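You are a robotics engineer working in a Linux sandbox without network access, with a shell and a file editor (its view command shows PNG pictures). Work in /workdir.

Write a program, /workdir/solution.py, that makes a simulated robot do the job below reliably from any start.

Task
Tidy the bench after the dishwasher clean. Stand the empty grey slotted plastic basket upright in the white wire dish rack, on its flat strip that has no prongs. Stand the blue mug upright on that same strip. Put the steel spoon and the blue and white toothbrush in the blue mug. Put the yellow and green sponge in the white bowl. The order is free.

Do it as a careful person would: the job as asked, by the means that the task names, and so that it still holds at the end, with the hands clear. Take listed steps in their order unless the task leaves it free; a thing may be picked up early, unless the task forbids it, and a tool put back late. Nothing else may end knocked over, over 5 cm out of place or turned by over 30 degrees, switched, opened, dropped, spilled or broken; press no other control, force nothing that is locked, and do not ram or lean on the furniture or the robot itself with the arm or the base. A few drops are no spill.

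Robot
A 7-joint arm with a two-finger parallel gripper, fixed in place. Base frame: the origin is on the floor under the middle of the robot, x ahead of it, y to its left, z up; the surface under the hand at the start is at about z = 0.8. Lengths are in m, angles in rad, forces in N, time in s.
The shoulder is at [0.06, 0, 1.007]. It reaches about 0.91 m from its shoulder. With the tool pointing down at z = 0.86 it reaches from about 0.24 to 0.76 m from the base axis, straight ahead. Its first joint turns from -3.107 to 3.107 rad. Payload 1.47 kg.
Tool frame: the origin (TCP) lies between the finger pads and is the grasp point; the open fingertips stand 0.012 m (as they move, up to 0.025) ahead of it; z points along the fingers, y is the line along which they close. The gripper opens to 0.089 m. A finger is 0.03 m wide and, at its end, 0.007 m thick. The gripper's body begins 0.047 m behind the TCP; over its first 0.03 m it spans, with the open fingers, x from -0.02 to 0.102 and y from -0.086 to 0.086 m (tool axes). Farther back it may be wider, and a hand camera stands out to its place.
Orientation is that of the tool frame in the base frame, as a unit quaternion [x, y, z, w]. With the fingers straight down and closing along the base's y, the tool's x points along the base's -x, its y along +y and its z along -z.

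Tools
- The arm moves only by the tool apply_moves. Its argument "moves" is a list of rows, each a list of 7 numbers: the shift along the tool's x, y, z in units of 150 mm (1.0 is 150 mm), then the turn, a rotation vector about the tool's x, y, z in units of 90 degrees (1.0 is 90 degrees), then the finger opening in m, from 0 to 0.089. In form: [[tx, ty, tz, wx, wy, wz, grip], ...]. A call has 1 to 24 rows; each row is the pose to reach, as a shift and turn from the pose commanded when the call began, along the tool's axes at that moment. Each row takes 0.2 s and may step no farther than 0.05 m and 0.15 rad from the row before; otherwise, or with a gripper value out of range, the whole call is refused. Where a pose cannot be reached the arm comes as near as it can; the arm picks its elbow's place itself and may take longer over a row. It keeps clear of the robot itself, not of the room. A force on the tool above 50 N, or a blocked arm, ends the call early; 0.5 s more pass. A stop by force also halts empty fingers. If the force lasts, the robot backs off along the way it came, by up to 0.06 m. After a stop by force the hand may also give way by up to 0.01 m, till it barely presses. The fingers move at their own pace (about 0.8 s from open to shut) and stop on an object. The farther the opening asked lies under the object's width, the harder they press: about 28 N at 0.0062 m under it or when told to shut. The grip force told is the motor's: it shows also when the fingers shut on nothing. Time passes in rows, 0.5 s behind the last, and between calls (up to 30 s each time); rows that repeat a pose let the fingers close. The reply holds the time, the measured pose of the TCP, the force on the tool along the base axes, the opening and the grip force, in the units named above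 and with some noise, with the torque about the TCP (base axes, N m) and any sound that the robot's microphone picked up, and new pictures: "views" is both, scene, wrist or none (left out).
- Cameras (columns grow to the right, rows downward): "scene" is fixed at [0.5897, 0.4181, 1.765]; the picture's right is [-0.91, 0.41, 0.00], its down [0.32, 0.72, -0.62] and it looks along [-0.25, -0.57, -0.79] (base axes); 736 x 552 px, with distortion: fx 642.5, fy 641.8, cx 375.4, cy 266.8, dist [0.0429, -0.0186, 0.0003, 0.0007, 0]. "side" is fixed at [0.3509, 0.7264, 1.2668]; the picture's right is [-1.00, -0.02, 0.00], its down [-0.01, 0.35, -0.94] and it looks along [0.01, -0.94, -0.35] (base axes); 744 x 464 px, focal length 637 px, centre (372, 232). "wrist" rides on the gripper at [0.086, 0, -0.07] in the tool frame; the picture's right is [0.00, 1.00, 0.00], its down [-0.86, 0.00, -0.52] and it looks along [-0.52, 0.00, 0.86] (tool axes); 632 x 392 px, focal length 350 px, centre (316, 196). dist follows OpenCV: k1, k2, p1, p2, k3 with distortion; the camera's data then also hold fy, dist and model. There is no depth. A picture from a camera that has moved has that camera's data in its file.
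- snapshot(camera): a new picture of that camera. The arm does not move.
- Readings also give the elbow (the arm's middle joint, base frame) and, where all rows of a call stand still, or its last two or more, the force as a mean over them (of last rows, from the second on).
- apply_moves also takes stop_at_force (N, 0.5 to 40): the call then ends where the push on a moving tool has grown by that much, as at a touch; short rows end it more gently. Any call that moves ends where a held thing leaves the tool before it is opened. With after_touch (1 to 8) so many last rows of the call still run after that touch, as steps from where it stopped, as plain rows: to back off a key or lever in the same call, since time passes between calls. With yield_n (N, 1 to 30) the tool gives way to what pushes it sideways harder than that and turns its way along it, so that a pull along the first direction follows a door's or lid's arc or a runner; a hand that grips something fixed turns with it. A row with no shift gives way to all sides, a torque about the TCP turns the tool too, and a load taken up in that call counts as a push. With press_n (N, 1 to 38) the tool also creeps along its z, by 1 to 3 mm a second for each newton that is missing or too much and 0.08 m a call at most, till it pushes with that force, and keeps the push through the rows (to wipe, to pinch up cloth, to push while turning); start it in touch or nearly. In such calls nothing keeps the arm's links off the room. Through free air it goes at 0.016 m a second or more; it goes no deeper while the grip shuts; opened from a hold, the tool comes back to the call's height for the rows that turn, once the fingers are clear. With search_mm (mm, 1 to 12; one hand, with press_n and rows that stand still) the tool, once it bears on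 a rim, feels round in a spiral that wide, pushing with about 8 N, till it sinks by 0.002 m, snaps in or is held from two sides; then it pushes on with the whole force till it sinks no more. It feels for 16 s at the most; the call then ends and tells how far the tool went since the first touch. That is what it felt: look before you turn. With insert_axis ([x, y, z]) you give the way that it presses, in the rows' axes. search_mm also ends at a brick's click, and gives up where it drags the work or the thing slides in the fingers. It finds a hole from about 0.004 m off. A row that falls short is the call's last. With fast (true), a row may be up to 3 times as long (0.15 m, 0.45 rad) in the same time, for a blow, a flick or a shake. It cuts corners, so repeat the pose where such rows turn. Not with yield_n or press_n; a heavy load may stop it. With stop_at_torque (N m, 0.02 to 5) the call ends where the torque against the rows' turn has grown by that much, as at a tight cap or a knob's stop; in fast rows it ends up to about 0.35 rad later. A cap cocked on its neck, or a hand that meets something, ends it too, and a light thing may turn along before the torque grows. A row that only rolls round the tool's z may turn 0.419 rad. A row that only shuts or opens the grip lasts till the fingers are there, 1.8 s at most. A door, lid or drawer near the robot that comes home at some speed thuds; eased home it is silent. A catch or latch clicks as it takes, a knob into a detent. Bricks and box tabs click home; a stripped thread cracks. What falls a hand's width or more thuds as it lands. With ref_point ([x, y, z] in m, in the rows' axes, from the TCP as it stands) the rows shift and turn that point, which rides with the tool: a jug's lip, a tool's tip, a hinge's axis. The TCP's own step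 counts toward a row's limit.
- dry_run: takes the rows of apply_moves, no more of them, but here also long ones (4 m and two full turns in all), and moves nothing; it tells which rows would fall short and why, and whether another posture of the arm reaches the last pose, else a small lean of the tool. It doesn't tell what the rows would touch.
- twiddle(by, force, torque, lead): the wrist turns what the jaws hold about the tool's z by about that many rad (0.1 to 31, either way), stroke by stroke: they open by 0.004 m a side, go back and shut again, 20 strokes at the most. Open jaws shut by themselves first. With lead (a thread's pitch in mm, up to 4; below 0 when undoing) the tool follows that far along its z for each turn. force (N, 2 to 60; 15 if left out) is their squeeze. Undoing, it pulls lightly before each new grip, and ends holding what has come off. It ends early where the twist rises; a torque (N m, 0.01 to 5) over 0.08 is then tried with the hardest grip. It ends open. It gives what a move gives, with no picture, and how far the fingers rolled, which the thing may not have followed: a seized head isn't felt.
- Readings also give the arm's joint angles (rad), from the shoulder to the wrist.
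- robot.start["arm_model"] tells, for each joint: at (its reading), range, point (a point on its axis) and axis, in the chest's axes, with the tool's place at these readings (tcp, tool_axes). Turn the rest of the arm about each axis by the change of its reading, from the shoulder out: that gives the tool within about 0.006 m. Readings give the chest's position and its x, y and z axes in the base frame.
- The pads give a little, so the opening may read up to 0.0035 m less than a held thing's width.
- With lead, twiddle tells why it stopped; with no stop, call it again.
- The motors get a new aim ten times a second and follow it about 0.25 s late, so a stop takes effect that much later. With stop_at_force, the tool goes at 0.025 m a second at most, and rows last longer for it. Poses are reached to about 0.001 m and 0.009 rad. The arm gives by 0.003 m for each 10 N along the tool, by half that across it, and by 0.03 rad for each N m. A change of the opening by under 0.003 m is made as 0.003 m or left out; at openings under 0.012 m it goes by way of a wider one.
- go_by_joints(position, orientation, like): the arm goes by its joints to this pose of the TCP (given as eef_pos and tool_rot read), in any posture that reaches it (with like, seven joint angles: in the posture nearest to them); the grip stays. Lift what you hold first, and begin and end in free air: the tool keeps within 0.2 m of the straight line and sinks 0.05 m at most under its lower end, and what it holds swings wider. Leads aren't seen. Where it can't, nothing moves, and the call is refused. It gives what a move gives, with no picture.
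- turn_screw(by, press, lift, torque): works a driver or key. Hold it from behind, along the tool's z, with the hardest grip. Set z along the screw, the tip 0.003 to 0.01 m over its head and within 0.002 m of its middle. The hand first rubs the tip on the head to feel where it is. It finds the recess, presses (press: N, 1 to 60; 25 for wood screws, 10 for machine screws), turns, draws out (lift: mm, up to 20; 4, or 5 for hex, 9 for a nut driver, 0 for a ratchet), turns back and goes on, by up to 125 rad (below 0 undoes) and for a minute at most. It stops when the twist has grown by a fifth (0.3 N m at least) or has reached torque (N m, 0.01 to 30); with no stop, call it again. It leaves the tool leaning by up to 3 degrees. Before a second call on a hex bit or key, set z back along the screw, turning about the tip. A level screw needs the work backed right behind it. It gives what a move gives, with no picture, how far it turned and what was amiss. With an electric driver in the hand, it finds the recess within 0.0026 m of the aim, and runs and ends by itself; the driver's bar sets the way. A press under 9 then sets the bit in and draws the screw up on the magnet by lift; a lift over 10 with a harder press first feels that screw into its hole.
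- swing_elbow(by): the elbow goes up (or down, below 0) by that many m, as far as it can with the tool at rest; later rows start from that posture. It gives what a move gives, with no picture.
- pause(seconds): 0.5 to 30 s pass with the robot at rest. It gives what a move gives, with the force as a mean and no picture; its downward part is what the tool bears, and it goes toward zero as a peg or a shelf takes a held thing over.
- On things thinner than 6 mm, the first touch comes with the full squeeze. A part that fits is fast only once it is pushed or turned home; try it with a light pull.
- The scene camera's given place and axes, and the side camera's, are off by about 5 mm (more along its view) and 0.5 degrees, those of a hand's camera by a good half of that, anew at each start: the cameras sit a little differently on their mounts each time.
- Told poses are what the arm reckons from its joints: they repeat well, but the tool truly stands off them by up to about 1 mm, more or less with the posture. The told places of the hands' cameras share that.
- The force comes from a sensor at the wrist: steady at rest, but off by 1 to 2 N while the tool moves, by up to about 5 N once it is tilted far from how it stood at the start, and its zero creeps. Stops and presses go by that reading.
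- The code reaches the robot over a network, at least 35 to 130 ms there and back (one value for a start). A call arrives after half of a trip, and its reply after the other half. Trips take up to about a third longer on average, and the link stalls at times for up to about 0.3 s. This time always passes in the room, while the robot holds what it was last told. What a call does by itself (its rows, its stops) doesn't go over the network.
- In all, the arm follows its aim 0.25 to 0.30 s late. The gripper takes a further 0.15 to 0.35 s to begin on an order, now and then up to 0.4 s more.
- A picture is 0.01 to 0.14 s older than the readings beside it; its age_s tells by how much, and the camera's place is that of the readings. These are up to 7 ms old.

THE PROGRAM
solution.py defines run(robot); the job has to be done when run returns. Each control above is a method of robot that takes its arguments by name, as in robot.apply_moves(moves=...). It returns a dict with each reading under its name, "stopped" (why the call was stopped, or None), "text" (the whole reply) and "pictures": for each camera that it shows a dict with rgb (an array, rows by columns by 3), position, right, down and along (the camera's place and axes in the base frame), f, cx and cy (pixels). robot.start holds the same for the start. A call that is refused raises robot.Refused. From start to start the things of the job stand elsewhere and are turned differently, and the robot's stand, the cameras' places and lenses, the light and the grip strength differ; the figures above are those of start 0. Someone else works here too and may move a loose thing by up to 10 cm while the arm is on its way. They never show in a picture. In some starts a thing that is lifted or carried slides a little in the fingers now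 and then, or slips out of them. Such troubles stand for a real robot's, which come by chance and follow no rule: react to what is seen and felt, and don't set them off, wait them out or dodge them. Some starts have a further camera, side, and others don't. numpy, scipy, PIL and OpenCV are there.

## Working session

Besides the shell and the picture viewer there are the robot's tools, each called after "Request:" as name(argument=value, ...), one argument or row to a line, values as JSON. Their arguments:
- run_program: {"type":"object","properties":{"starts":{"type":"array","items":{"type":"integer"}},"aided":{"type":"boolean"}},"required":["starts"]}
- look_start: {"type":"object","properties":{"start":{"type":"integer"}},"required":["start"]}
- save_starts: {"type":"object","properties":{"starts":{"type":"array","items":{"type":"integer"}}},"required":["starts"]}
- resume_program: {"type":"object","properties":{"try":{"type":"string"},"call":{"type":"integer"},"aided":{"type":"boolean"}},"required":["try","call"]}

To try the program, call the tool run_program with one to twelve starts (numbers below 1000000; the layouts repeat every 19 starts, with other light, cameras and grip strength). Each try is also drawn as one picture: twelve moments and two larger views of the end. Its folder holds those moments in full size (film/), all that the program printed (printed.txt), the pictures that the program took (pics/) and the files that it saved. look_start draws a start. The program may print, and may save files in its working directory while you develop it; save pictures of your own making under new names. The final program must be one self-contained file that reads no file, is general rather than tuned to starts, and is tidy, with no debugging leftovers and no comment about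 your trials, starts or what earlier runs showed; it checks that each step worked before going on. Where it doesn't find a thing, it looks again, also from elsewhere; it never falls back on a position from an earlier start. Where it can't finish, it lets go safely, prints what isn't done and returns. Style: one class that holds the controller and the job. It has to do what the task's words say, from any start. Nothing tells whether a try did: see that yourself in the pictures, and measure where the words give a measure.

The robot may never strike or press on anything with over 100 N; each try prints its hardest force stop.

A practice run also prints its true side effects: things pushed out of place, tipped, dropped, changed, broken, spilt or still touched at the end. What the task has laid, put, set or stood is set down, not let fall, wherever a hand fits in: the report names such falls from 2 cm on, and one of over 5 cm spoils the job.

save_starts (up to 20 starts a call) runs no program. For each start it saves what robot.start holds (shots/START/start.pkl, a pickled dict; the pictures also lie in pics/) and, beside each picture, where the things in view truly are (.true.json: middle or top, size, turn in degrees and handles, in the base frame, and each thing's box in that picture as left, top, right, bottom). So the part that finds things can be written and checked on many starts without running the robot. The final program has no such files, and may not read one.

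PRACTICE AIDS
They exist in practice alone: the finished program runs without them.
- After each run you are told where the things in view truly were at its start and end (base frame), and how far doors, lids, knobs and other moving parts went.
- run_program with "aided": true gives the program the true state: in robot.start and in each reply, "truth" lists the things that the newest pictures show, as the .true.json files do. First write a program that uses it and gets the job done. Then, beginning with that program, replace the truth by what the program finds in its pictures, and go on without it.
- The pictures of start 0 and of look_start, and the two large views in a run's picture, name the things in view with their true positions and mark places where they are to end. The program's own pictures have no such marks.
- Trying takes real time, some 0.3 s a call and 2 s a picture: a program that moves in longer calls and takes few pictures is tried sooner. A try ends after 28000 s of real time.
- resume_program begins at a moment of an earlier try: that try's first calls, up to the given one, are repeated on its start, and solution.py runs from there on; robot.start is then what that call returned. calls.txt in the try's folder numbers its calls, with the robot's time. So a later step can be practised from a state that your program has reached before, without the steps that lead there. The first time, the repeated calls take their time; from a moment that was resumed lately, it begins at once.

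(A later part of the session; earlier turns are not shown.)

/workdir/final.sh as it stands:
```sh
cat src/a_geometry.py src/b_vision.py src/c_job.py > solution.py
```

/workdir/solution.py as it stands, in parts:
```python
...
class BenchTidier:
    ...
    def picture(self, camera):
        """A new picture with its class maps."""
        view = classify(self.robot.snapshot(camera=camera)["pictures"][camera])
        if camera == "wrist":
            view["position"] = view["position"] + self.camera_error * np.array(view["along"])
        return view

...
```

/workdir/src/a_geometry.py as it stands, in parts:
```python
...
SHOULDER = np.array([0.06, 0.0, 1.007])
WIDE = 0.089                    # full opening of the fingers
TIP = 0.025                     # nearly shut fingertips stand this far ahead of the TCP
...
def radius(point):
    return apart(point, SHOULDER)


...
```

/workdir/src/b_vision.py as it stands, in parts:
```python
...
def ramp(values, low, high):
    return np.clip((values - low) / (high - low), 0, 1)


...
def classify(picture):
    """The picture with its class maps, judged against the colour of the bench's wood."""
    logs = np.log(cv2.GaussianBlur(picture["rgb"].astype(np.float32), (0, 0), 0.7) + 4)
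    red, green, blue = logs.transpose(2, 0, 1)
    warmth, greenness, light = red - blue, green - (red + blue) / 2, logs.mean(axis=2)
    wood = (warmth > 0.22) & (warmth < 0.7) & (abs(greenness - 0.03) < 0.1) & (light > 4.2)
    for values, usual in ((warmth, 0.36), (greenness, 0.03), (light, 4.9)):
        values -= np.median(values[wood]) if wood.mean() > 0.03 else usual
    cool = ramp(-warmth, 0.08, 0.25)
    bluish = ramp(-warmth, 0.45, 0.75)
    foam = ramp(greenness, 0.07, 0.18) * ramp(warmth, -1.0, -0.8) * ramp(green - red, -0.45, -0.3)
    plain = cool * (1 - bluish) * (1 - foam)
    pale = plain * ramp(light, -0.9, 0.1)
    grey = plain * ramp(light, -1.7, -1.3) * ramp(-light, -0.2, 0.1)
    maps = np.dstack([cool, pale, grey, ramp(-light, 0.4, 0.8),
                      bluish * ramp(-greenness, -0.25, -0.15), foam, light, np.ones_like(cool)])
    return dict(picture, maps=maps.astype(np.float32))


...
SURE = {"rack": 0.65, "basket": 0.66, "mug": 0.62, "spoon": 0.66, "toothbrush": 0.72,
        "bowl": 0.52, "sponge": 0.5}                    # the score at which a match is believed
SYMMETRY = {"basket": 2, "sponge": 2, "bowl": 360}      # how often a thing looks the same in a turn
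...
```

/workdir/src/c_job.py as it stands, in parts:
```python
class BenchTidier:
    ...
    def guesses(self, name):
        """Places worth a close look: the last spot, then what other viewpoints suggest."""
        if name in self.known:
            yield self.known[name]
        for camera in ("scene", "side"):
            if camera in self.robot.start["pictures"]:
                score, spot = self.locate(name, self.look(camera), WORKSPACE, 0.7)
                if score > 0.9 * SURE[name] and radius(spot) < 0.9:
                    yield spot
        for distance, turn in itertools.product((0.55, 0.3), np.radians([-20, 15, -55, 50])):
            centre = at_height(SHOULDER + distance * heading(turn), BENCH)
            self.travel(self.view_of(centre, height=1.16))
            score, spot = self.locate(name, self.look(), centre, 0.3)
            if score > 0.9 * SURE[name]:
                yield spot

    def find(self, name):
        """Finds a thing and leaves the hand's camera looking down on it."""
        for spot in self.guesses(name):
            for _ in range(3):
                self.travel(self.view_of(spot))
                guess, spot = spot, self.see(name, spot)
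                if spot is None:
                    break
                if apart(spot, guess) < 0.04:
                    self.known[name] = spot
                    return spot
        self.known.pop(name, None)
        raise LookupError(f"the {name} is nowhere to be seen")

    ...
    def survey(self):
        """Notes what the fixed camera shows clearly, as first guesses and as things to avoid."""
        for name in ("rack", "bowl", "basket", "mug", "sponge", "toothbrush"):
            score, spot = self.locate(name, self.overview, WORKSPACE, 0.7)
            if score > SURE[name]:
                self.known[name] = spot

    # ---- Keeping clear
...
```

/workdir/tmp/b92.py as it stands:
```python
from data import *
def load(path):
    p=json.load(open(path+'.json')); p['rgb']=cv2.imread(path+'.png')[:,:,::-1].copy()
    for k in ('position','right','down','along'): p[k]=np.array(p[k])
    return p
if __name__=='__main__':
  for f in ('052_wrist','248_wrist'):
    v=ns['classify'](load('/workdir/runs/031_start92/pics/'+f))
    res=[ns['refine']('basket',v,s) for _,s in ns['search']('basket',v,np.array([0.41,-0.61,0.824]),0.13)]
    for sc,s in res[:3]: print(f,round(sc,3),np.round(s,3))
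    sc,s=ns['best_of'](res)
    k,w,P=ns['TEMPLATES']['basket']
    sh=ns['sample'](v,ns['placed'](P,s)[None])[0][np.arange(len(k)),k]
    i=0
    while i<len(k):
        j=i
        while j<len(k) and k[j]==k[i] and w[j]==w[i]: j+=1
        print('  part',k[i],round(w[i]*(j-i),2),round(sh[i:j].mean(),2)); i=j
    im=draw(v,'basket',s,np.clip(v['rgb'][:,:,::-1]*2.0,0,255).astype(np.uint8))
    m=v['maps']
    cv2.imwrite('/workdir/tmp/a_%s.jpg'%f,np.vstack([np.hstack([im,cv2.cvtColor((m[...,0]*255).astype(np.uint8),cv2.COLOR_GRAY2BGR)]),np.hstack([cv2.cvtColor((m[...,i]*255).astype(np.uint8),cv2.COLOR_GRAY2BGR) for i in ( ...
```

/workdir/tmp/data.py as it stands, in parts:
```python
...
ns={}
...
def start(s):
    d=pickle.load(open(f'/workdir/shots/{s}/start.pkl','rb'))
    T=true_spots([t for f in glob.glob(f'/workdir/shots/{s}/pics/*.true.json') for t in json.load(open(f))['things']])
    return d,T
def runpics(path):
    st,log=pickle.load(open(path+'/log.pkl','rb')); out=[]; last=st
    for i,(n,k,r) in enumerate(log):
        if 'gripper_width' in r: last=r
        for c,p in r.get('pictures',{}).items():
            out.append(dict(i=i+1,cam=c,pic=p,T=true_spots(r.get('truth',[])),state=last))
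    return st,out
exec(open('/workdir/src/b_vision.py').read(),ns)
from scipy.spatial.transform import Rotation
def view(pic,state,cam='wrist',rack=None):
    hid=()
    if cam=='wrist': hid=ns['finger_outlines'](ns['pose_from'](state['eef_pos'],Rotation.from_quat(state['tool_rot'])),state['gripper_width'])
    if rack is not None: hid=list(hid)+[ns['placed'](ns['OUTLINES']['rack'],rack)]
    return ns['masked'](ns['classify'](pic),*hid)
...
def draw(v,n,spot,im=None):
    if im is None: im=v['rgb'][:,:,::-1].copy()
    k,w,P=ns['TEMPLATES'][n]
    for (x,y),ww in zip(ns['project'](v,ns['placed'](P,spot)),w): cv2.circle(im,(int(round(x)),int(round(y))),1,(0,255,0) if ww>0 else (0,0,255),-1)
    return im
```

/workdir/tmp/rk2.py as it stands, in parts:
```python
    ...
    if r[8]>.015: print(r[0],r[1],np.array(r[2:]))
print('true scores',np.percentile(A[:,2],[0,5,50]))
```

View /workdir/tmp/a.jpg

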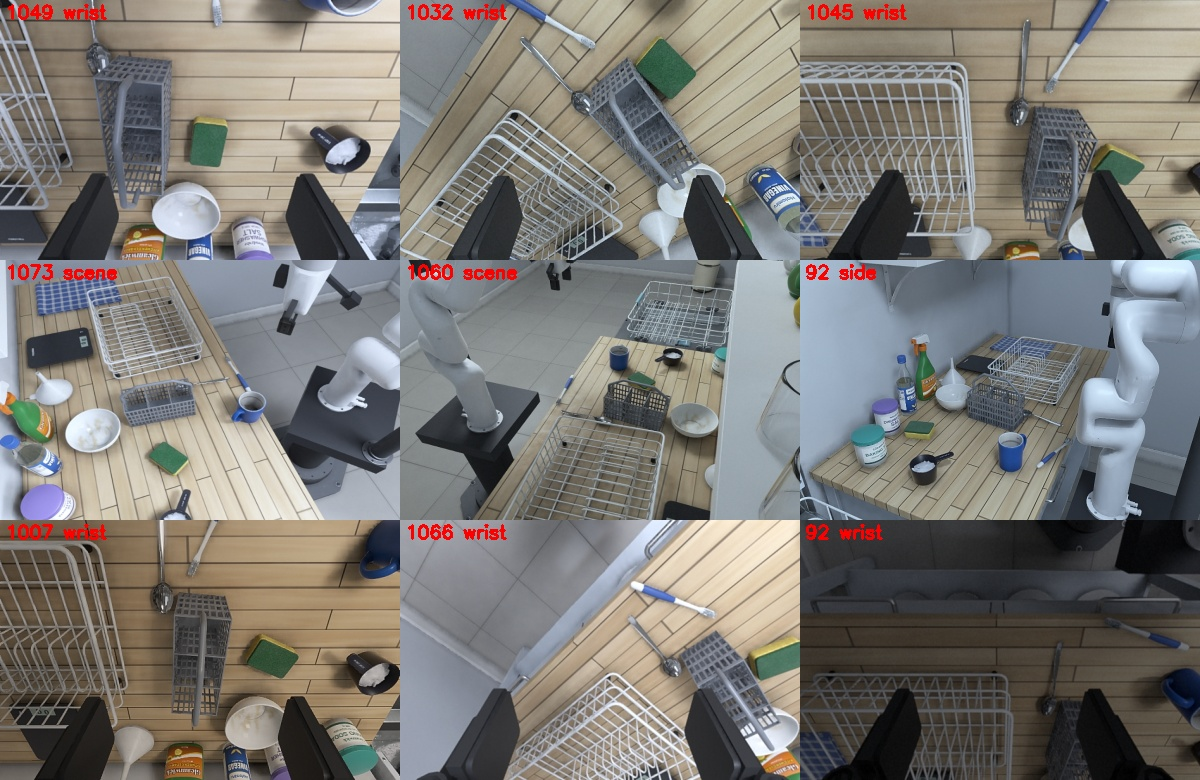

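```bash
cd /workdir && cp -r src src_031 && cp solution.py tmp/solution_031.py && python3 - <<'EOF'
p='src/b_vision.py'; s=open(p).read()
old=s[s.index('    logs = np.log(cv2.GaussianBlur'):s.index('    cool = ramp(-warmth, 0.08, 0.25)')]
new='''    rgb = cv2.GaussianBlur(picture["rgb"].astype(np.float32), (0, 0), 0.7)
    logs = np.log(rgb / max(np.percentile(rgb, 90), 1) + 0.02)
    red, green, blue = logs.transpose(2, 0, 1)
    warmth, greenness, light = red - blue, green - (red + blue) / 2, logs.mean(axis=2)
    # Whatever a camera's exposure and colour cast, the wood is the warmest of the large bright areas.
    wood = (warmth < 0.7) & (abs(greenness - 0.03) < 0.1) & (light > -1)
    wood &= warmth > max(np.percentile(warmth * wood, 97) - 0.18, 0.08)
    for values, usual in ((warmth, 0.32), (greenness, 0.03), (light, -0.3)):
        values -= np.median(values[wood]) if wood.mean() > 0.03 else usual
'''
open(p,'w').write(s.replace(old,new))
EOF
cat > tmp/cmpcls.py <<'EOF'
from data import *
old={}
exec(open('/workdir/src_031/a_geometry.py').read()+open('/workdir/src_031/b_vision.py').read(),old)
import random,collections
random.seed(1)
items=[]
for path in sorted(glob.glob('/workdir/runs/030_*'))+sorted(glob.glob('/workdir/runs/02[3-6]_*')):
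    if not os.path.exists(path+'/log.pkl'): continue
    st,pics=runpics(path)
    pics=[p for p in pics if p['cam']=='wrist' and p['state']['gripper_width']>0.085]
    random.shuffle(pics)
    items+=[(path,p) for p in pics[:10]]
print(len(items))
variants={'plain':(1,1,1),'dark':(.4,.4,.4),'cool':(.94,1,1.06),'warm':(1.05,1,.95),'darkcool':(.38,.4,.42)}
R=collections.defaultdict(list)
for path,p in items:
    hid=ns['finger_outlines'](ns['pose_from'](p['state']['eef_pos'],Rotation.from_quat(p['state']['tool_rot'])),p['state']['gripper_width'])
    names=[]
    for n,t in p['T'].items():
        if n not in ns['TEMPLATES']: continue
        x,y=ns['project'](p['pic'],t[:3]+[0,0,.03])
        if abs(x-316)<70 and abs(y-170)<70 and not (n in('spoon','toothbrush') and t[2]>0.83): names.append(n)
    if not names: continue
    for vn,g in variants.items():
        pic=dict(p['pic'],rgb=np.clip(p['pic']['rgb']*np.array(g),0,255).round().astype(np.uint8))
        for tag,N in (('old',old),('new',ns)):
            v=N['masked'](N['classify'](pic),*hid)
            for n in names:
                R[n,vn,tag].append(N['refine'](n,v,p['T'][n])[0])
for n in ns['TEMPLATES']:
    ok=np.array(R[n,'plain','old'])>ns['SURE'][n]
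    print(n,ok.sum(),'of',len(ok),'sure',ns['SURE'][n])
    for vn in variants:
        print('   %-9s'%vn,*[f"{tag} {np.percentile(np.array(R[n,vn,tag])[ok],[0,10,50]).round(2)} miss {(np.array(R[n,vn,tag])[ok]<ns['SURE'][n]).sum()}  " for tag in ('old','new')])
EOF
cd tmp && time python3 cmpcls.py && python3 b92.py | grep wrist
```

```text
120
rack 23 of 23 sure 0.65
   plain     old [0.81 0.86 0.95] miss 0   new [0.82 0.86 0.96] miss 0  
   dark      old [0.15 0.16 0.24] miss 16   new [0.82 0.86 0.96] miss 0  
   cool      old [0.24 0.85 0.94] miss 2   new [0.81 0.86 0.96] miss 0  
   warm      old [0.81 0.86 0.96] miss 0   new [0.81 0.86 0.95] miss 0  
   darkcool  old [0.13 0.15 0.22] miss 21   new [0.81 0.86 0.96] miss 0  
basket 18 of 18 sure 0.66
   plain     old [0.77 0.82 0.89] miss 0   new [0.77 0.82 0.89] miss 0  
   dark      old [0.27 0.4  0.88] miss 7   new [0.77 0.81 0.89] miss 0  
   cool      old [0.12 0.77 0.83] miss 1   new [0.77 0.82 0.89] miss 0  
   warm      old [0.77 0.82 0.9 ] miss 0   new [0.77 0.82 0.89] miss 0  
   darkcool  old [0.05 0.19 0.35] miss 13   new [0.77 0.82 0.89] miss 0  
mug 35 of 35 sure 0.62
   plain     old [0.82 0.86 1.  ] miss 0   new [0.82 0.86 1.  ] miss 0  
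   dark      old [0.37 0.53 0.89] miss 8   new [0.82 0.87 1.  ] miss 0  
   cool      old [0.75 0.87 1.01] miss 0   new [0.82 0.86 1.01] miss 0  
   warm      old [0.81 0.86 1.  ] miss 0   new [0.82 0.86 1.  ] miss 0  
   darkcool  old [0.42 0.59 0.82] miss 5   new [0.82 0.87 1.  ] miss 0  
spoon 8 of 31 sure 0.66
   plain     old [0.93 0.93 0.95] miss 0   new [0.93 0.93 0.95] miss 0  
   dark      old [0.87 0.88 0.91] miss 0   new [0.93 0.93 0.96] miss 0  
   cool      old [0.9  0.93 0.96] miss 0   new [0.93 0.93 0.95] miss 0  
   warm      old [0.91 0.93 0.95] miss 0   new [0.93 0.93 0.96] miss 0  
   darkcool  old [0.66 0.84 0.94] miss 1   new [0.93 0.93 0.95] miss 0  
toothbrush 6 of 20 sure 0.72
   plain     old [1.03 1.03 1.05] miss 0   new [1.03 1.03 1.05] miss 0  
   dark      old [0.69 0.84 1.03] miss 1   new [1.03 1.03 1.05] miss 0  
   cool      old [1.03 1.04 1.05] miss 0   new [1.03 1.03 1.05] miss 0  
   warm      old [1.03 1.03 1.05] miss 0   new [1.03 1.03 1.05] miss 0  
   darkcool  old [0.69 0.72 1.03] miss 1   new [1.03 1.03 1.05] miss 0  
bowl 13 of 13 sure 0.52
   plain     old [0.81 0.83 0.86] miss 0   new [0.81 0.83 0.86] miss 0  
   dark      old [0.26 0.33 0.74] miss 2   new [0.81 0.83 0.86] miss 0  
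   cool      old [0.26 0.87 0.88] miss 1   new [0.81 0.83 0.86] miss 0  
   warm      old [0.81 0.84 0.86] miss 0   new [0.81 0.83 0.86] miss 0  
   darkcool  old [0.13 0.17 0.35] miss 7   new [0.81 0.83 0.86] miss 0  
sponge 22 of 22 sure 0.5
   plain     old [0.9  0.95 1.  ] miss 0   new [0.9  0.95 1.  ] miss 0  
   dark      old [0.9  0.96 1.  ] miss 0   new [0.9  0.95 1.  ] miss 0  
   cool      old [0.9  0.95 1.  ] miss 0   new [0.9  0.95 1.  ] miss 0  
   warm      old [0.9  0.95 1.  ] miss 0   new [0.9  0.96 1.  ] miss 0  
   darkcool  old [0.9  0.96 1.  ] miss 0   new [0.9  0.95 1.  ] miss 0  
052_wrist 0.845 [ 0.408 -0.61   0.824  1.57 ]
052_wrist 0.644 [ 0.408 -0.649  0.824  1.562]
052_wrist 0.609 [ 0.408 -0.555  0.824  1.583]
248_wrist 0.8 [ 0.412 -0.608  0.824  1.548]
248_wrist 0.62 [ 0.413 -0.638  0.824  1.566]
248_wrist 0.503 [ 0.414 -0.582  0.824  1.488]
real	0m41.245s
user	0m41.126s
sys	0m2.347s
```

```bash
cd /workdir/tmp && cat > cmpcls2.py <<'EOF'
from data import *
old={}
exec(open('/workdir/src_031/a_geometry.py').read()+open('/workdir/src_031/b_vision.py').read(),old)
variants={'plain':(1,1,1),'dark':(.4,.4,.4),'cool':(.94,1,1.06),'warm':(1.05,1,.95)}
def tinted(pic,g): return dict(pic,rgb=np.clip(pic['rgb']*np.array(g),0,255).round().astype(np.uint8))
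import collections
R=collections.defaultdict(list); seats=[]
ring,placed=ns['ring'],ns['placed']
for path in sorted(glob.glob('/workdir/runs/030_*'))+sorted(glob.glob('/workdir/runs/02[2-6]_*')):
    if not os.path.exists(path+'/log.pkl'): continue
    st,pics=runpics(path)
    for p in pics:
        if p['cam']!='wrist': continue
        pose=ns['pose_from'](p['state']['eef_pos'],Rotation.from_quat(p['state']['tool_rot']))
        if pose[4]>1.2 and 0.007<p['state']['gripper_width']<0.02:
            a=old['toothbrush_seat'](old['classify'](p['pic']),pose)
            b=[ns['toothbrush_seat'](ns['classify'](tinted(p['pic'],g)),pose) for g in variants.values()]
            seats.append(np.abs(np.array(b)-a).max(axis=0))
        T=p['T']
        if 'mug' in T and T['mug'][2]>0.815 and p['state']['gripper_width']>0.085:
            x,y=ns['project'](p['pic'],T['mug'][:3]+[0,0,.03])
            if abs(x-316)>25 or abs(y-196)>40: continue
            inside={n:(n in T and ns['apart'](T[n],T['mug'])<0.08 and T[n][2]>0.82) for n in ('spoon','toothbrush')}
            for tag,N,vs in (('old',old,['plain']),('new',ns,variants)):
                for vn in vs:
                    v=N['classify'](tinted(p['pic'],variants[vn])); mug=N['refine']('mug',v,T['mug'])[1]
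                    floor=np.vstack([ring(r,0.085) for r in np.arange(0.003,0.022,0.003)])
                    light=N['sample'](v,placed(floor,mug)[None])[0,:,N['LIGHT']]
                    if not inside['toothbrush']: R['spoon',inside['spoon'],tag,vn].append(np.ptp(np.percentile(light,[10,90])))
                    mouth=np.vstack([floor,ring(0.025,.095),ring(0.029,.095)])
                    R['brush',inside['toothbrush'],tag,vn].append(N['sample'](v,placed(mouth,mug)[None])[0,:,N['BLUE']].mean())
print('seat diffs',len(seats),np.percentile(seats,[50,90,100],axis=0).round(3).tolist())
for k in sorted(R,key=str): print(k,len(R[k]),np.percentile(R[k],[0,5,50,95,100]).round(3))
EOF
time python3 cmpcls2.py
```

```text
seat diffs 24 [[0.0, 0.0], [0.0, 0.0], [0.002, 0.04]]
('brush', np.False_, 'new', 'cool') 203 [0.    0.    0.    0.308 0.316]
('brush', np.False_, 'new', 'dark') 203 [0.    0.    0.    0.31  0.319]
('brush', np.False_, 'new', 'plain') 203 [0.    0.    0.    0.309 0.318]
('brush', np.False_, 'new', 'warm') 203 [0.    0.    0.    0.311 0.319]
('brush', np.False_, 'old', 'plain') 203 [0.    0.    0.    0.308 0.314]
('spoon', np.False_, 'new', 'cool') 58 [0.31  0.344 0.391 0.964 1.01 ]
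('spoon', np.False_, 'new', 'dark') 58 [0.308 0.341 0.391 0.975 1.014]
('spoon', np.False_, 'new', 'plain') 58 [0.31  0.342 0.389 0.964 1.009]
('spoon', np.False_, 'new', 'warm') 58 [0.31  0.342 0.39  0.958 1.008]
('spoon', np.False_, 'old', 'plain') 58 [0.306 0.335 0.387 0.979 1.02 ]
('spoon', np.True_, 'new', 'cool') 145 [0.712 0.741 0.857 0.96  1.012]
('spoon', np.True_, 'new', 'dark') 145 [0.71  0.738 0.847 0.953 1.013]
('spoon', np.True_, 'new', 'plain') 145 [0.709 0.737 0.857 0.952 1.012]
('spoon', np.True_, 'new', 'warm') 145 [0.71  0.734 0.855 0.952 1.01 ]
('spoon', np.True_, 'old', 'plain') 145 [0.698 0.727 0.844 0.952 0.999]
real	0m33.073s
user	0m32.465s
sys	0m0.611s
```

```bash
cd /workdir/tmp && cat > cmpcls3.py <<'EOF'
from data import *
old={}
exec(open('/workdir/src_031/a_geometry.py').read()+open('/workdir/src_031/b_vision.py').read(),old)
import collections
C=collections.Counter(); bare=[]
for s in list(range(1000,1080,2))+[1073,1041]:
    d,T=start(s)
    V={'old':old['classify'](d['pictures']['scene']),'new':ns['classify'](d['pictures']['scene'])}
    bare.append([(ns['bare_bench'](v)>0.7).sum() for v in V.values()])
    for tag,v in V.items():
        for n in ("rack","bowl","basket","mug","sponge","toothbrush"):
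            if n not in T: continue
            sc,sp=ns['best_of'](ns['search'](n,v,ns['WORKSPACE'],0.7))
            good=ns['apart'](sp,T[n])<0.04
            C[n,tag,'right' if good and sc>ns['SURE'][n] else 'WRONG' if sc>ns['SURE'][n] else 'unsure']+=1
for k in sorted(C): print(k,C[k])
b=np.array(bare); print(np.percentile(b[:,1]/b[:,0],[0,10,50,90,100]).round(2))
EOF
time timeout 570 python3 cmpcls3.py
```

```text
('basket', 'new', 'right') 36
('basket', 'new', 'unsure') 6
('basket', 'old', 'right') 36
('basket', 'old', 'unsure') 6
('bowl', 'new', 'right') 41
('bowl', 'new', 'unsure') 1
('bowl', 'old', 'right') 41
('bowl', 'old', 'unsure') 1
('mug', 'new', 'right') 39
('mug', 'new', 'unsure') 3
('mug', 'old', 'right') 39
('mug', 'old', 'unsure') 3
('rack', 'new', 'right') 33
('rack', 'new', 'unsure') 9
('rack', 'old', 'right') 33
('rack', 'old', 'unsure') 9
('sponge', 'new', 'WRONG') 4
('sponge', 'new', 'right') 38
('sponge', 'old', 'WRONG') 4
('sponge', 'old', 'right') 38
('toothbrush', 'new', 'right') 42
('toothbrush', 'old', 'right') 42
[0.97 0.99 1.   1.03 1.34]
real	5m13.542s
user	5m17.611s
sys	0m1.640s
```

```bash
cd /workdir/tmp && cat > sp.py <<'EOF'
from data import *
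tiles=[]
for s in list(range(1000,1080))+list(range(20)):
    d,T=start(s)
    if 'sponge' not in T: print(s,'no sponge in any picture'); continue
    v=ns['classify'](d['pictures']['scene'])
    sc,sp=ns['best_of'](ns['search']('sponge',v,ns['WORKSPACE'],0.7))
    if ns['apart'](sp,T['sponge'])>0.04 and sc>0.45:
        print(s,s%19,round(sc,2),sp.round(2),T['sponge'].round(2),'true score',round(ns['refine']('sponge',v,T['sponge'])[0],2))
        im=draw(v,'sponge',sp); x,y=ns['project'](v,T['sponge'][:3]); cv2.circle(im,(int(x),int(y)),25,(255,0,255),2)
        im=cv2.resize(im,(420,315),interpolation=cv2.INTER_AREA); cv2.putText(im,str(s),(5,18),0,0.6,(0,0,255),2); tiles.append(im)
tiles=(tiles+[np.zeros_like(tiles[0])]*6)[:6]
cv2.imwrite('a.jpg',np.vstack([np.hstack(tiles[:3]),np.hstack(tiles[3:])]))
EOF
time python3 sp.py
```

```text
1013 6 0.55 [0.93 0.63 0.8  2.71] [0.5  0.34 0.8  0.9 ] true score 0.5
1032 6 0.57 [0.91 0.61 0.8  2.68] [0.5  0.34 0.8  0.9 ] true score 0.52
1042 16 0.72 [ 0.71 -0.02  0.8   0.34] [0.74 0.   0.8  0.26] true score 0.73
1046 1 0.57 [0.88 0.69 0.8  3.15] [0.54 0.52 0.8  1.18] true score 0.5
1051 6 0.56 [0.9  0.62 0.8  2.34] [0.5  0.34 0.8  0.9 ] true score 0.48
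1068 4 0.58 [ 0.99 -0.28  0.8   2.32] [ 0.59 -0.18  0.8   3.02] true score 0.5
real	0m13.570s
user	0m12.972s
sys	0m0.412s
```

View /workdir/tmp/a.jpg

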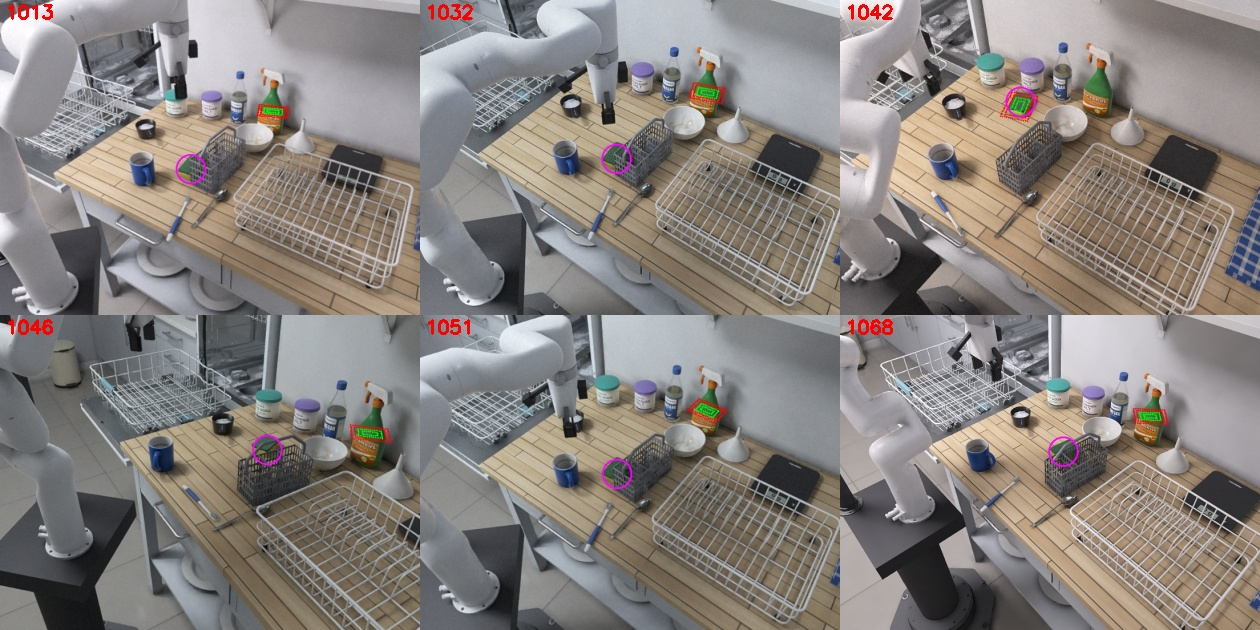

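```bash
cd /workdir/tmp && cat > sp2.py <<'EOF'
from data import *
true=[];false=[]
for path in sorted(glob.glob('/workdir/runs/030_*'))+sorted(glob.glob('/workdir/runs/02[0-6]_*')):
    if not os.path.exists(path+'/log.pkl'): continue
    st,pics=runpics(path); last=None
    for p in pics:
        if 'sponge' in p['T']: last=p['T']['sponge']
        if p['cam']!='wrist' or p['state']['gripper_width']<0.085: continue
        pic=p['pic']; a=np.array(pic['along'])
        if a[2]>-0.6: continue
        c=np.array(pic['position'])+a*(0.8-pic['position'][2])/a[2]
        v=view(pic,p['state'])
        if v['maps'][...,ns['FOAM']].sum()<300: continue
        if 'sponge' in p['T'] and ns['apart'](last,c)<0.06:
            best=max(ns['refine']('sponge',v,np.r_[last[:3],last[3]+k])[0] for k in (0,))
            true.append((best,last[2],pic['position'][2],path[14:],p['i']))
        for sc,sp in ns['search']('sponge',v,c,0.3):
            if last is not None and ns['apart'](sp,last)>0.12 and sc>0.35:
                false.append((sc,ns['radius'](sp),ns['apart'](sp,c),path[14:],p['i'])); break
true.sort(); false.sort(reverse=True)
print(len(true),len(false))
for t in true[:12]: print('true',np.round(t[:3],2),t[3:])
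for t in false[:25]: print('false',np.round(t[:3],2),t[3:])
EOF
time timeout 570 python3 sp2.py
```

```text
189 77
true [0.67 0.8  0.95] ('022_start65', 67)
true [0.67 0.8  0.95] ('022_start73', 114)
true [0.67 0.84 1.  ] ('022_start66', 86)
true [0.68 0.8  0.95] ('030_start73', 70)
true [0.81 1.13 1.26] ('022_start72', 102)
true [0.82 1.06 1.21] ('022_start72', 98)
true [0.82 0.84 1.  ] ('022_start66', 230)
true [0.82 1.06 1.21] ('022_start72', 81)
true [0.82 1.06 1.21] ('022_start72', 89)
true [0.82 1.06 1.21] ('022_start72', 85)
true [0.83 1.13 1.26] ('022_start72', 92)
true [0.84 1.06 1.21] ('022_start72', 233)
false [0.74 0.89 0.19] ('022_start65', 79)
false [0.74 0.89 0.19] ('022_start65', 157)
false [0.74 0.89 0.19] ('022_start65', 58)
false [0.74 0.89 0.19] ('022_start65', 160)
false [0.74 0.89 0.19] ('022_start65', 82)
false [0.72 0.89 0.2 ] ('030_start84', 59)
false [0.7  0.9  0.19] ('030_start84', 159)
false [0.69 0.89 0.19] ('030_start84', 79)
false [0.69 0.92 0.23] ('022_start72', 89)
false [0.69 0.89 0.18] ('030_start84', 162)
false [0.68 1.01 0.25] ('022_start66', 203)
false [0.68 0.92 0.21] ('022_start72', 229)
false [0.68 1.01 0.25] ('022_start66', 210)
false [0.67 0.89 0.19] ('030_start84', 82)
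false [0.67 0.91 0.36] ('022_start73', 109)
false [0.67 0.92 0.23] ('022_start72', 233)
false [0.67 1.01 0.26] ('022_start66', 241)
false [0.67 0.92 0.22] ('022_start72', 204)
false [0.67 1.01 0.26] ('022_start66', 251)
false [0.66 1.01 0.25] ('022_start66', 117)
false [0.66 1.01 0.25] ('022_start66', 225)
false [0.66 0.9  0.2 ] ('022_start75', 159)
false [0.66 0.92 0.21] ('030_start72', 60)
false [0.66 1.01 0.25] ('022_start66', 97)
false [0.66 1.01 0.25] ('022_start66', 107)
real	0m45.087s
user	0m43.342s
sys	0m1.066s
```

```bash
cd /workdir/tmp && cat > sp3.py <<'EOF'
from data import *
import collections
R=collections.defaultdict(list)
for s in list(range(1000,1080))+list(range(20)):
    for f in glob.glob(f'/workdir/shots/{s}/pics/*scene.true.json'):
        for t in json.load(open(f))['things']:
            p=t.get('middle') or t.get('top')
            if p: R[t['name']].append(ns['radius'](np.array(p)))
for k,v in R.items(): print(k,len(v),np.percentile(v,[0,50,100]).round(2))
def stats(pic,spot):
    rgb=cv2.GaussianBlur(pic['rgb'].astype(np.float32),(0,0),0.7)
    logs=np.log(rgb/np.percentile(rgb,90)+0.02); r,g,b=logs.transpose(2,0,1)
    P=ns['project'](pic,ns['placed'](ns['rectangle'](0.025,0.012,0.02),spot)).round().astype(int)
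    P=P[(P[:,0]>=0)&(P[:,0]<r.shape[1])&(P[:,1]>=0)&(P[:,1]<r.shape[0])]
    if len(P)<10: return None
    return [np.median(m[P[:,1],P[:,0]]) for m in (r-b,g-(r+b)/2,logs.mean(axis=2))]
A=collections.defaultdict(list)
for path in sorted(glob.glob('/workdir/runs/030_*'))+sorted(glob.glob('/workdir/runs/022_*')):
    if not os.path.exists(path+'/log.pkl'): continue
    st,pics=runpics(path); last=None
    for p in pics:
        if 'sponge' in p['T']: last=p['T']['sponge']
        if p['cam']!='wrist' or p['state']['gripper_width']<0.085 or last is None: continue
        pic=p['pic']; a=np.array(pic['along'])
        if a[2]>-0.6: continue
        c=np.array(pic['position'])+a*(0.8-pic['position'][2])/a[2]
        v=view(pic,p['state'])
        if v['maps'][...,ns['FOAM']].sum()<300: continue
        for sc,sp in ns['search']('sponge',v,c,0.3)[:3]:
            q=stats(pic,sp)
            if sc>0.5 and q: A['true' if ns['apart'](sp,last)<0.03 else 'false' if ns['apart'](sp,last)>0.12 else 'near'].append(q+[ns['radius'](sp)])
for k,v in A.items(): print(k,len(v)); print(np.percentile(v,[0,2,10,50,90,98,100],axis=0).round(2).T)
EOF
time timeout 570 python3 sp3.py
```

```text
drainer 100 [0.47 0.7  0.75]
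true 828
[[-0.3  -0.27 -0.22 -0.14 -0.04  0.55  0.66]
 [ 0.21  0.23  0.36  0.43  0.45  0.47  0.51]
 [-1.46 -1.24 -1.08 -0.99 -0.86 -0.05 -0.01]
 [ 0.48  0.49  0.54  0.69  0.83  0.85  0.88]]
false 61
[[-0.16 -0.14 -0.13 -0.08 -0.01  0.    0.  ]
 [ 0.34  0.34  0.35  0.6   0.64  0.64  0.65]
 [-1.31 -1.27 -1.22 -0.83 -0.7  -0.7  -0.7 ]
 [ 0.59  0.6   0.61  0.89  1.01  1.02  1.02]]
near 31
[[-0.16 -0.16 -0.16 -0.1   0.53  0.58  0.62]
 [ 0.21  0.22  0.23  0.4   0.44  0.45  0.46]
 [-1.15 -1.08 -1.03 -0.95 -0.04 -0.02 -0.01]
 [ 0.56  0.56  0.56  0.82  0.89  0.89  0.89]]
real	0m56.772s
user	0m54.783s
sys	0m0.668s
```

```bash
cd /workdir/tmp && cat > sp4.py <<'EOF'
from data import *
def chans(pic):
    rgb=cv2.GaussianBlur(pic['rgb'].astype(np.float32),(0,0),0.7)
    logs=np.log(rgb/np.percentile(rgb,90)+0.02); r,g,b=logs.transpose(2,0,1)
    w,gr,l=r-b,g-(r+b)/2,logs.mean(axis=2)
    wood=(w<0.7)&(abs(gr-0.03)<0.1)&(l>-1); wood&=w>max(np.percentile(w*wood,97)-0.18,0.08)
    return [m-np.median(m[wood]) for m in (w,gr,l)]
def stats(pic,C,spot,z):
    P=ns['project'](pic,ns['placed'](ns['rectangle'](0.025,0.012,z),spot)).round().astype(int)
    if not ((P[:,0]>=0)&(P[:,0]<C[0].shape[1])&(P[:,1]>=0)&(P[:,1]<C[0].shape[0])).all(): return None
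    return [np.median(m[P[:,1],P[:,0]]) for m in C]
import collections
A=collections.defaultdict(list)
for s in list(range(1000,1080))+list(range(20)):
    d,T=start(s)
    for cam in ('wrist','scene','side'):
        pic=d['pictures'][cam]; C=chans(pic); v=ns['classify'](pic)
        sc=ns['refine']('sponge',v,T['sponge'])[0]
        q=stats(pic,C,T['sponge'],0.03)
        if q and sc>0.6: A[cam,'true'].append(q+[sc,ns['radius'](T['sponge'])])
        for sc,sp in ns['search']('sponge',v,ns['WORKSPACE'],0.7):
            if ns['apart'](sp,T['sponge'])>0.12 and sc>0.45:
                q=stats(pic,C,sp,0.02)
                if q: A[cam,'false'].append(q+[sc,ns['radius'](sp)])
                break
for k in sorted(A): print(k,len(A[k]),'warmth, green, light, score, radius'); print(np.percentile(A[k],[0,10,50,90,100],axis=0).round(2).T)
EOF
time timeout 570 python3 sp4.py
```

```text
('scene', 'false') 79 warmth, green, light, score, radius
[[-0.43 -0.41 -0.4  -0.37 -0.23]
 [ 0.5   0.54  0.57  0.6   0.61]
 [-0.71 -0.63 -0.52 -0.44 -0.36]
 [ 0.45  0.56  0.6   0.73  0.78]
 [ 0.85  0.9   0.99  1.09  1.14]]
('scene', 'true') 91 warmth, green, light, score, radius
[[-0.5  -0.48 -0.45 -0.41 -0.18]
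 [ 0.13  0.27  0.33  0.39  0.42]
 [-0.9  -0.71 -0.63 -0.37 -0.11]
 [ 0.6   0.66  0.79  0.93  1.  ]
 [ 0.49  0.5   0.62  0.74  0.75]]
('side', 'false') 77 warmth, green, light, score, radius
[[-0.85 -0.44 -0.4  -0.33  0.36]
 [ 0.18  0.23  0.55  0.59  0.61]
 [-0.84 -0.67 -0.57 -0.28 -0.07]
 [ 0.46  0.51  0.6   0.69  0.72]
 [ 0.83  0.95  1.12  1.21  1.31]]
('side', 'true') 52 warmth, green, light, score, radius
[[-0.47 -0.44 -0.42 -0.39 -0.37]
 [ 0.12  0.16  0.2   0.26  0.32]
 [-0.82 -0.58 -0.48 -0.4  -0.04]
 [ 0.61  0.63  0.7   0.77  0.85]
 [ 0.49  0.53  0.61  0.71  0.75]]
('wrist', 'false') 15 warmth, green, light, score, radius
[[-0.42 -0.41 -0.4  -0.39 -0.34]
 [ 0.5   0.51  0.55  0.6   0.6 ]
 [-0.76 -0.7  -0.56 -0.35 -0.34]
 [ 0.46  0.56  0.66  0.8   0.83]
 [ 0.98  0.98  1.02  1.15  1.17]]
('wrist', 'true') 76 warmth, green, light, score, radius
[[-0.5  -0.48 -0.45 -0.42 -0.38]
 [ 0.23  0.25  0.32  0.37  0.4 ]
 [-1.01 -0.84 -0.62 -0.47 -0.26]
 [ 0.61  0.7   0.79  0.9   1.  ]
 [ 0.49  0.5   0.6   0.72  0.75]]
real	0m44.798s
user	0m43.223s
sys	0m0.797s
```

```bash
cd /workdir && python3 - <<'EOF'
p='src/b_vision.py'; s=open(p).read()
old='''    maps = np.dstack([cool, pale, grey, ramp(-light, 0.4, 0.8),
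                      bluish * ramp(-greenness, -0.25, -0.15), foam, light, np.ones_like(cool)])
'''
new='''    foam *= ramp(-greenness, -0.56, -0.45)      # green plastic is more vivid than a scourer
    maps = np.dstack([cool, pale, grey, ramp(-light, 0.4, 0.8),
                      bluish * ramp(-greenness, -0.25, -0.15), foam, light, np.ones_like(cool)])
'''
assert old in s; s=s.replace(old,new)
open(p,'w').write(s)
p='src/c_job.py'; s=open(p).read()
old='''        self.known.pop(name, None)
        raise LookupError('''
new='''        raise LookupError('''
assert old in s; s=s.replace(old,new)
old='''            if score > SURE[name]:
                self.known[name] = spot
'''
new='''            if score > SURE[name] and radius(spot) < REACH:
                self.known[name] = spot
'''
assert old in s; s=s.replace(old,new)
old='score > 0.9 * SURE[name] and radius(spot) < 0.9:'
assert old in s; s=s.replace(old,'score > 0.9 * SURE[name] and radius(spot) < REACH:')
open(p,'w').write(s)
p='src/a_geometry.py'; s=open(p).read()
old='WIDE = 0.089 '
assert old in s; s=s.replace(old,'REACH = 0.9                     # no thing of the job stands farther from the shoulder\n'+old)
open(p,'w').write(s)
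EOF
cd tmp && python3 sp4.py | grep -A5 -E "false|true" | awk '/warmth/{print} NR%6==5{print}' ; python3 sp2.py
```

```text
('scene', 'false') 8 warmth, green, light, score, radius
 [ 0.46  0.46  0.49  0.55  0.56]
('scene', 'true') 91 warmth, green, light, score, radius
 [ 0.6   0.66  0.79  0.92  1.  ]
('side', 'false') 19 warmth, green, light, score, radius
 [ 0.46  0.47  0.54  0.6   0.62]
('side', 'true') 51 warmth, green, light, score, radius
 [ 0.61  0.63  0.7   0.77  0.85]
('wrist', 'false') 2 warmth, green, light, score, radius
 [ 0.57  0.57  0.58  0.58  0.58]
('wrist', 'true') 76 warmth, green, light, score, radius
 [ 0.61  0.7   0.79  0.9   1.  ]
189 14
true [0.67 0.8  0.95] ('022_start73', 114)
true [0.67 0.84 1.  ] ('022_start66', 86)
true [0.67 0.8  0.95] ('022_start65', 67)
true [0.68 0.8  0.95] ('030_start73', 70)
true [0.71 1.12 1.26] ('022_start72', 246)
true [0.76 1.13 1.26] ('022_start72', 102)
true [0.8  1.06 1.21] ('022_start72', 89)
true [0.81 1.06 1.21] ('022_start72', 81)
true [0.81 1.06 1.21] ('022_start72', 98)
true [0.81 1.06 1.21] ('022_start72', 85)
true [0.82 0.84 1.  ] ('022_start66', 230)
true [0.83 1.06 1.21] ('022_start72', 233)
false [0.53 0.75 0.12] ('022_start72', 233)
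false [0.53 0.75 0.13] ('022_start72', 89)
false [0.53 0.76 0.12] ('022_start72', 225)
false [0.53 0.75 0.13] ('022_start72', 85)
false [0.53 0.76 0.12] ('022_start72', 81)
false [0.53 0.74 0.12] ('022_start72', 98)
false [0.53 0.75 0.12] ('022_start72', 229)
false [0.52 0.74 0.12] ('022_start72', 242)
false [0.51 0.6  0.15] ('022_start72', 239)
false [0.51 0.59 0.15] ('022_start72', 102)
false [0.51 0.6  0.14] ('022_start72', 246)
false [0.5  0.6  0.15] ('022_start72', 236)
false [0.5  0.6  0.15] ('022_start72', 95)
false [0.5  0.61 0.14] ('022_start72', 92)
```

```bash
cd /workdir && sed -i 's/"bowl": 0.52, "sponge": 0.5}  /"bowl": 0.52, "sponge": 0.6}  /' src/b_vision.py && grep -n '"sponge": 0\.' src/b_vision.py && sh build.sh && python3 -c "import solution" && cat src/z_aided.py tmp/rep.sh
```

```text
164:        "bowl": 0.52, "sponge": 0.6}                    # the score at which a match is believed

import pickle
NAMES = {'cutlery basket': 'basket', 'drainer': 'rack', 'used mug': 'mug', 'spoon': 'spoon', 'toothbrush': 'toothbrush', 'sponge': 'sponge', 'used cereal bowl': 'bowl'}
def true_spots(things):
    out = {}
    for t in things:
        n = NAMES.get(t['name'])
        if not n: continue
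        if n == 'sponge':
            c = np.array(t['corners']); e = max((c[1] - c[0])[:2], (c[2] - c[1])[:2], key=np.linalg.norm)
            out[n] = np.r_[t['centre'][:2], t['centre'][2] - .016, np.arctan2(e[1], e[0]) % np.pi]; continue
        y = np.radians(t['yaw'])
        if n == 'rack': out[n] = np.r_[(np.array(t['top']) + STRIP * heading(y + np.pi / 2))[:2], .8, y]; continue
        p = np.r_[t['centre'][:2], max(t['foot_top_z'][0], .8)]
        if n == 'mug': p -= .019 * heading(y)
        if n == 'basket': y += np.pi / 2
        if n == 'toothbrush': y += np.pi; p[2] = .8
        out[n] = np.r_[p, y]
    return out
class Aided(BenchTidier):
    """Logs only; the truth is never used to act."""
    def note(self, *a):
        print(f'[{len(self.robot.log)} t={self.state["time"]:.0f}]', *a)
    def recover(self):
        self.note('TROUBLE', sys.exc_info()[1], '|', self.state.get('stopped'), self.here().round(3)); self.robot.snapshot(camera='scene')
        super().recover()
    def locate(self, name, view, centre, span):
        found = [super().locate(name, view, centre, span)]
        last = self.robot.log[-1][2] if self.robot.log else self.robot.start
        t = true_spots(last.get('truth') or []).get(name)
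        e = '' if t is None else f'err {apart(t, found[0][1])*1000:.0f}mm {np.degrees(turn_between(name, t, found[0][1])):.0f}deg'
        self.note('match', name, span, f'{found[0][0]:.2f}', found[0][1].round(3), e, f'z={self.here()[2]:.2f}')
        return found[0]
    def grip(self, *a):
        try: super().grip(*a)
        finally: self.note('grip', a[0], self.state['gripper_width'], self.state['grip_force'])
    def feel(self, goal, **k):
        t = super().feel(goal, **k)
        self.note('feel', self.holding, t, (self.here() - goal)[:3].round(4), self.state['wrist_force'], self.state['gripper_width'])
        return t
    def seat(self, name):
        r = super().seat(name)
        last = next(x[2] for x in self.robot.log[::-1] if x[2].get('truth'))
        t = [t for t in last['truth'] if NAMES.get(t['name']) == name]
        self.note('seat', name, f'{r[0]*1000:.0f}mm {np.degrees(r[1]):.0f}deg', 'true', t and ((np.array(t[0]['centre']) - self.here()[:3]) @ axes(self.here()), t[0]['tilt']), self.state['gripper_width'])
        return r
    def release(self, o):
        if self.holding: self.note('release', self.holding, self.here().round(3))
        super().release(o)
class Logged:
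    def __init__(self, robot):
        self.robot, self.start, self.Refused, self.log = robot, robot.start, robot.Refused, []
    def __getattr__(self, name):
        def call(**k):
            r = getattr(self.robot, name)(**k)
            self.log.append((name, k, {a: b for a, b in r.items() if a != 'text'}))
            return r
        return call
import sys
def run(robot):
    sys.stdout = open('debug.txt', 'w', buffering=1)
    np.set_printoptions(precision=3, suppress=True)
    robot = Logged(robot)
    try: Aided(robot).tidy()
    finally: pickle.dump((robot.start, robot.log), open('log.pkl', 'wb'))
python3 tmp/report.py "runs/$1_*"; python3 tmp/inhand.py "runs/$1_*" | cut -c1-200 | grep -v -E "^   (spoon|basket) \[[0-9]+\] \+[0-9]+s \[[^]]*\] w(3|10) ?$" | grep -v -E "^   sponge \[[0-9]+\] \+[0-9]+s \[[^]]* 4\.\] w4" | sed 's/runs.*start/#/' | tr -d '\n' | tr -s ' ' | sed 's/#/\n/g' | grep '[a-z]'
```

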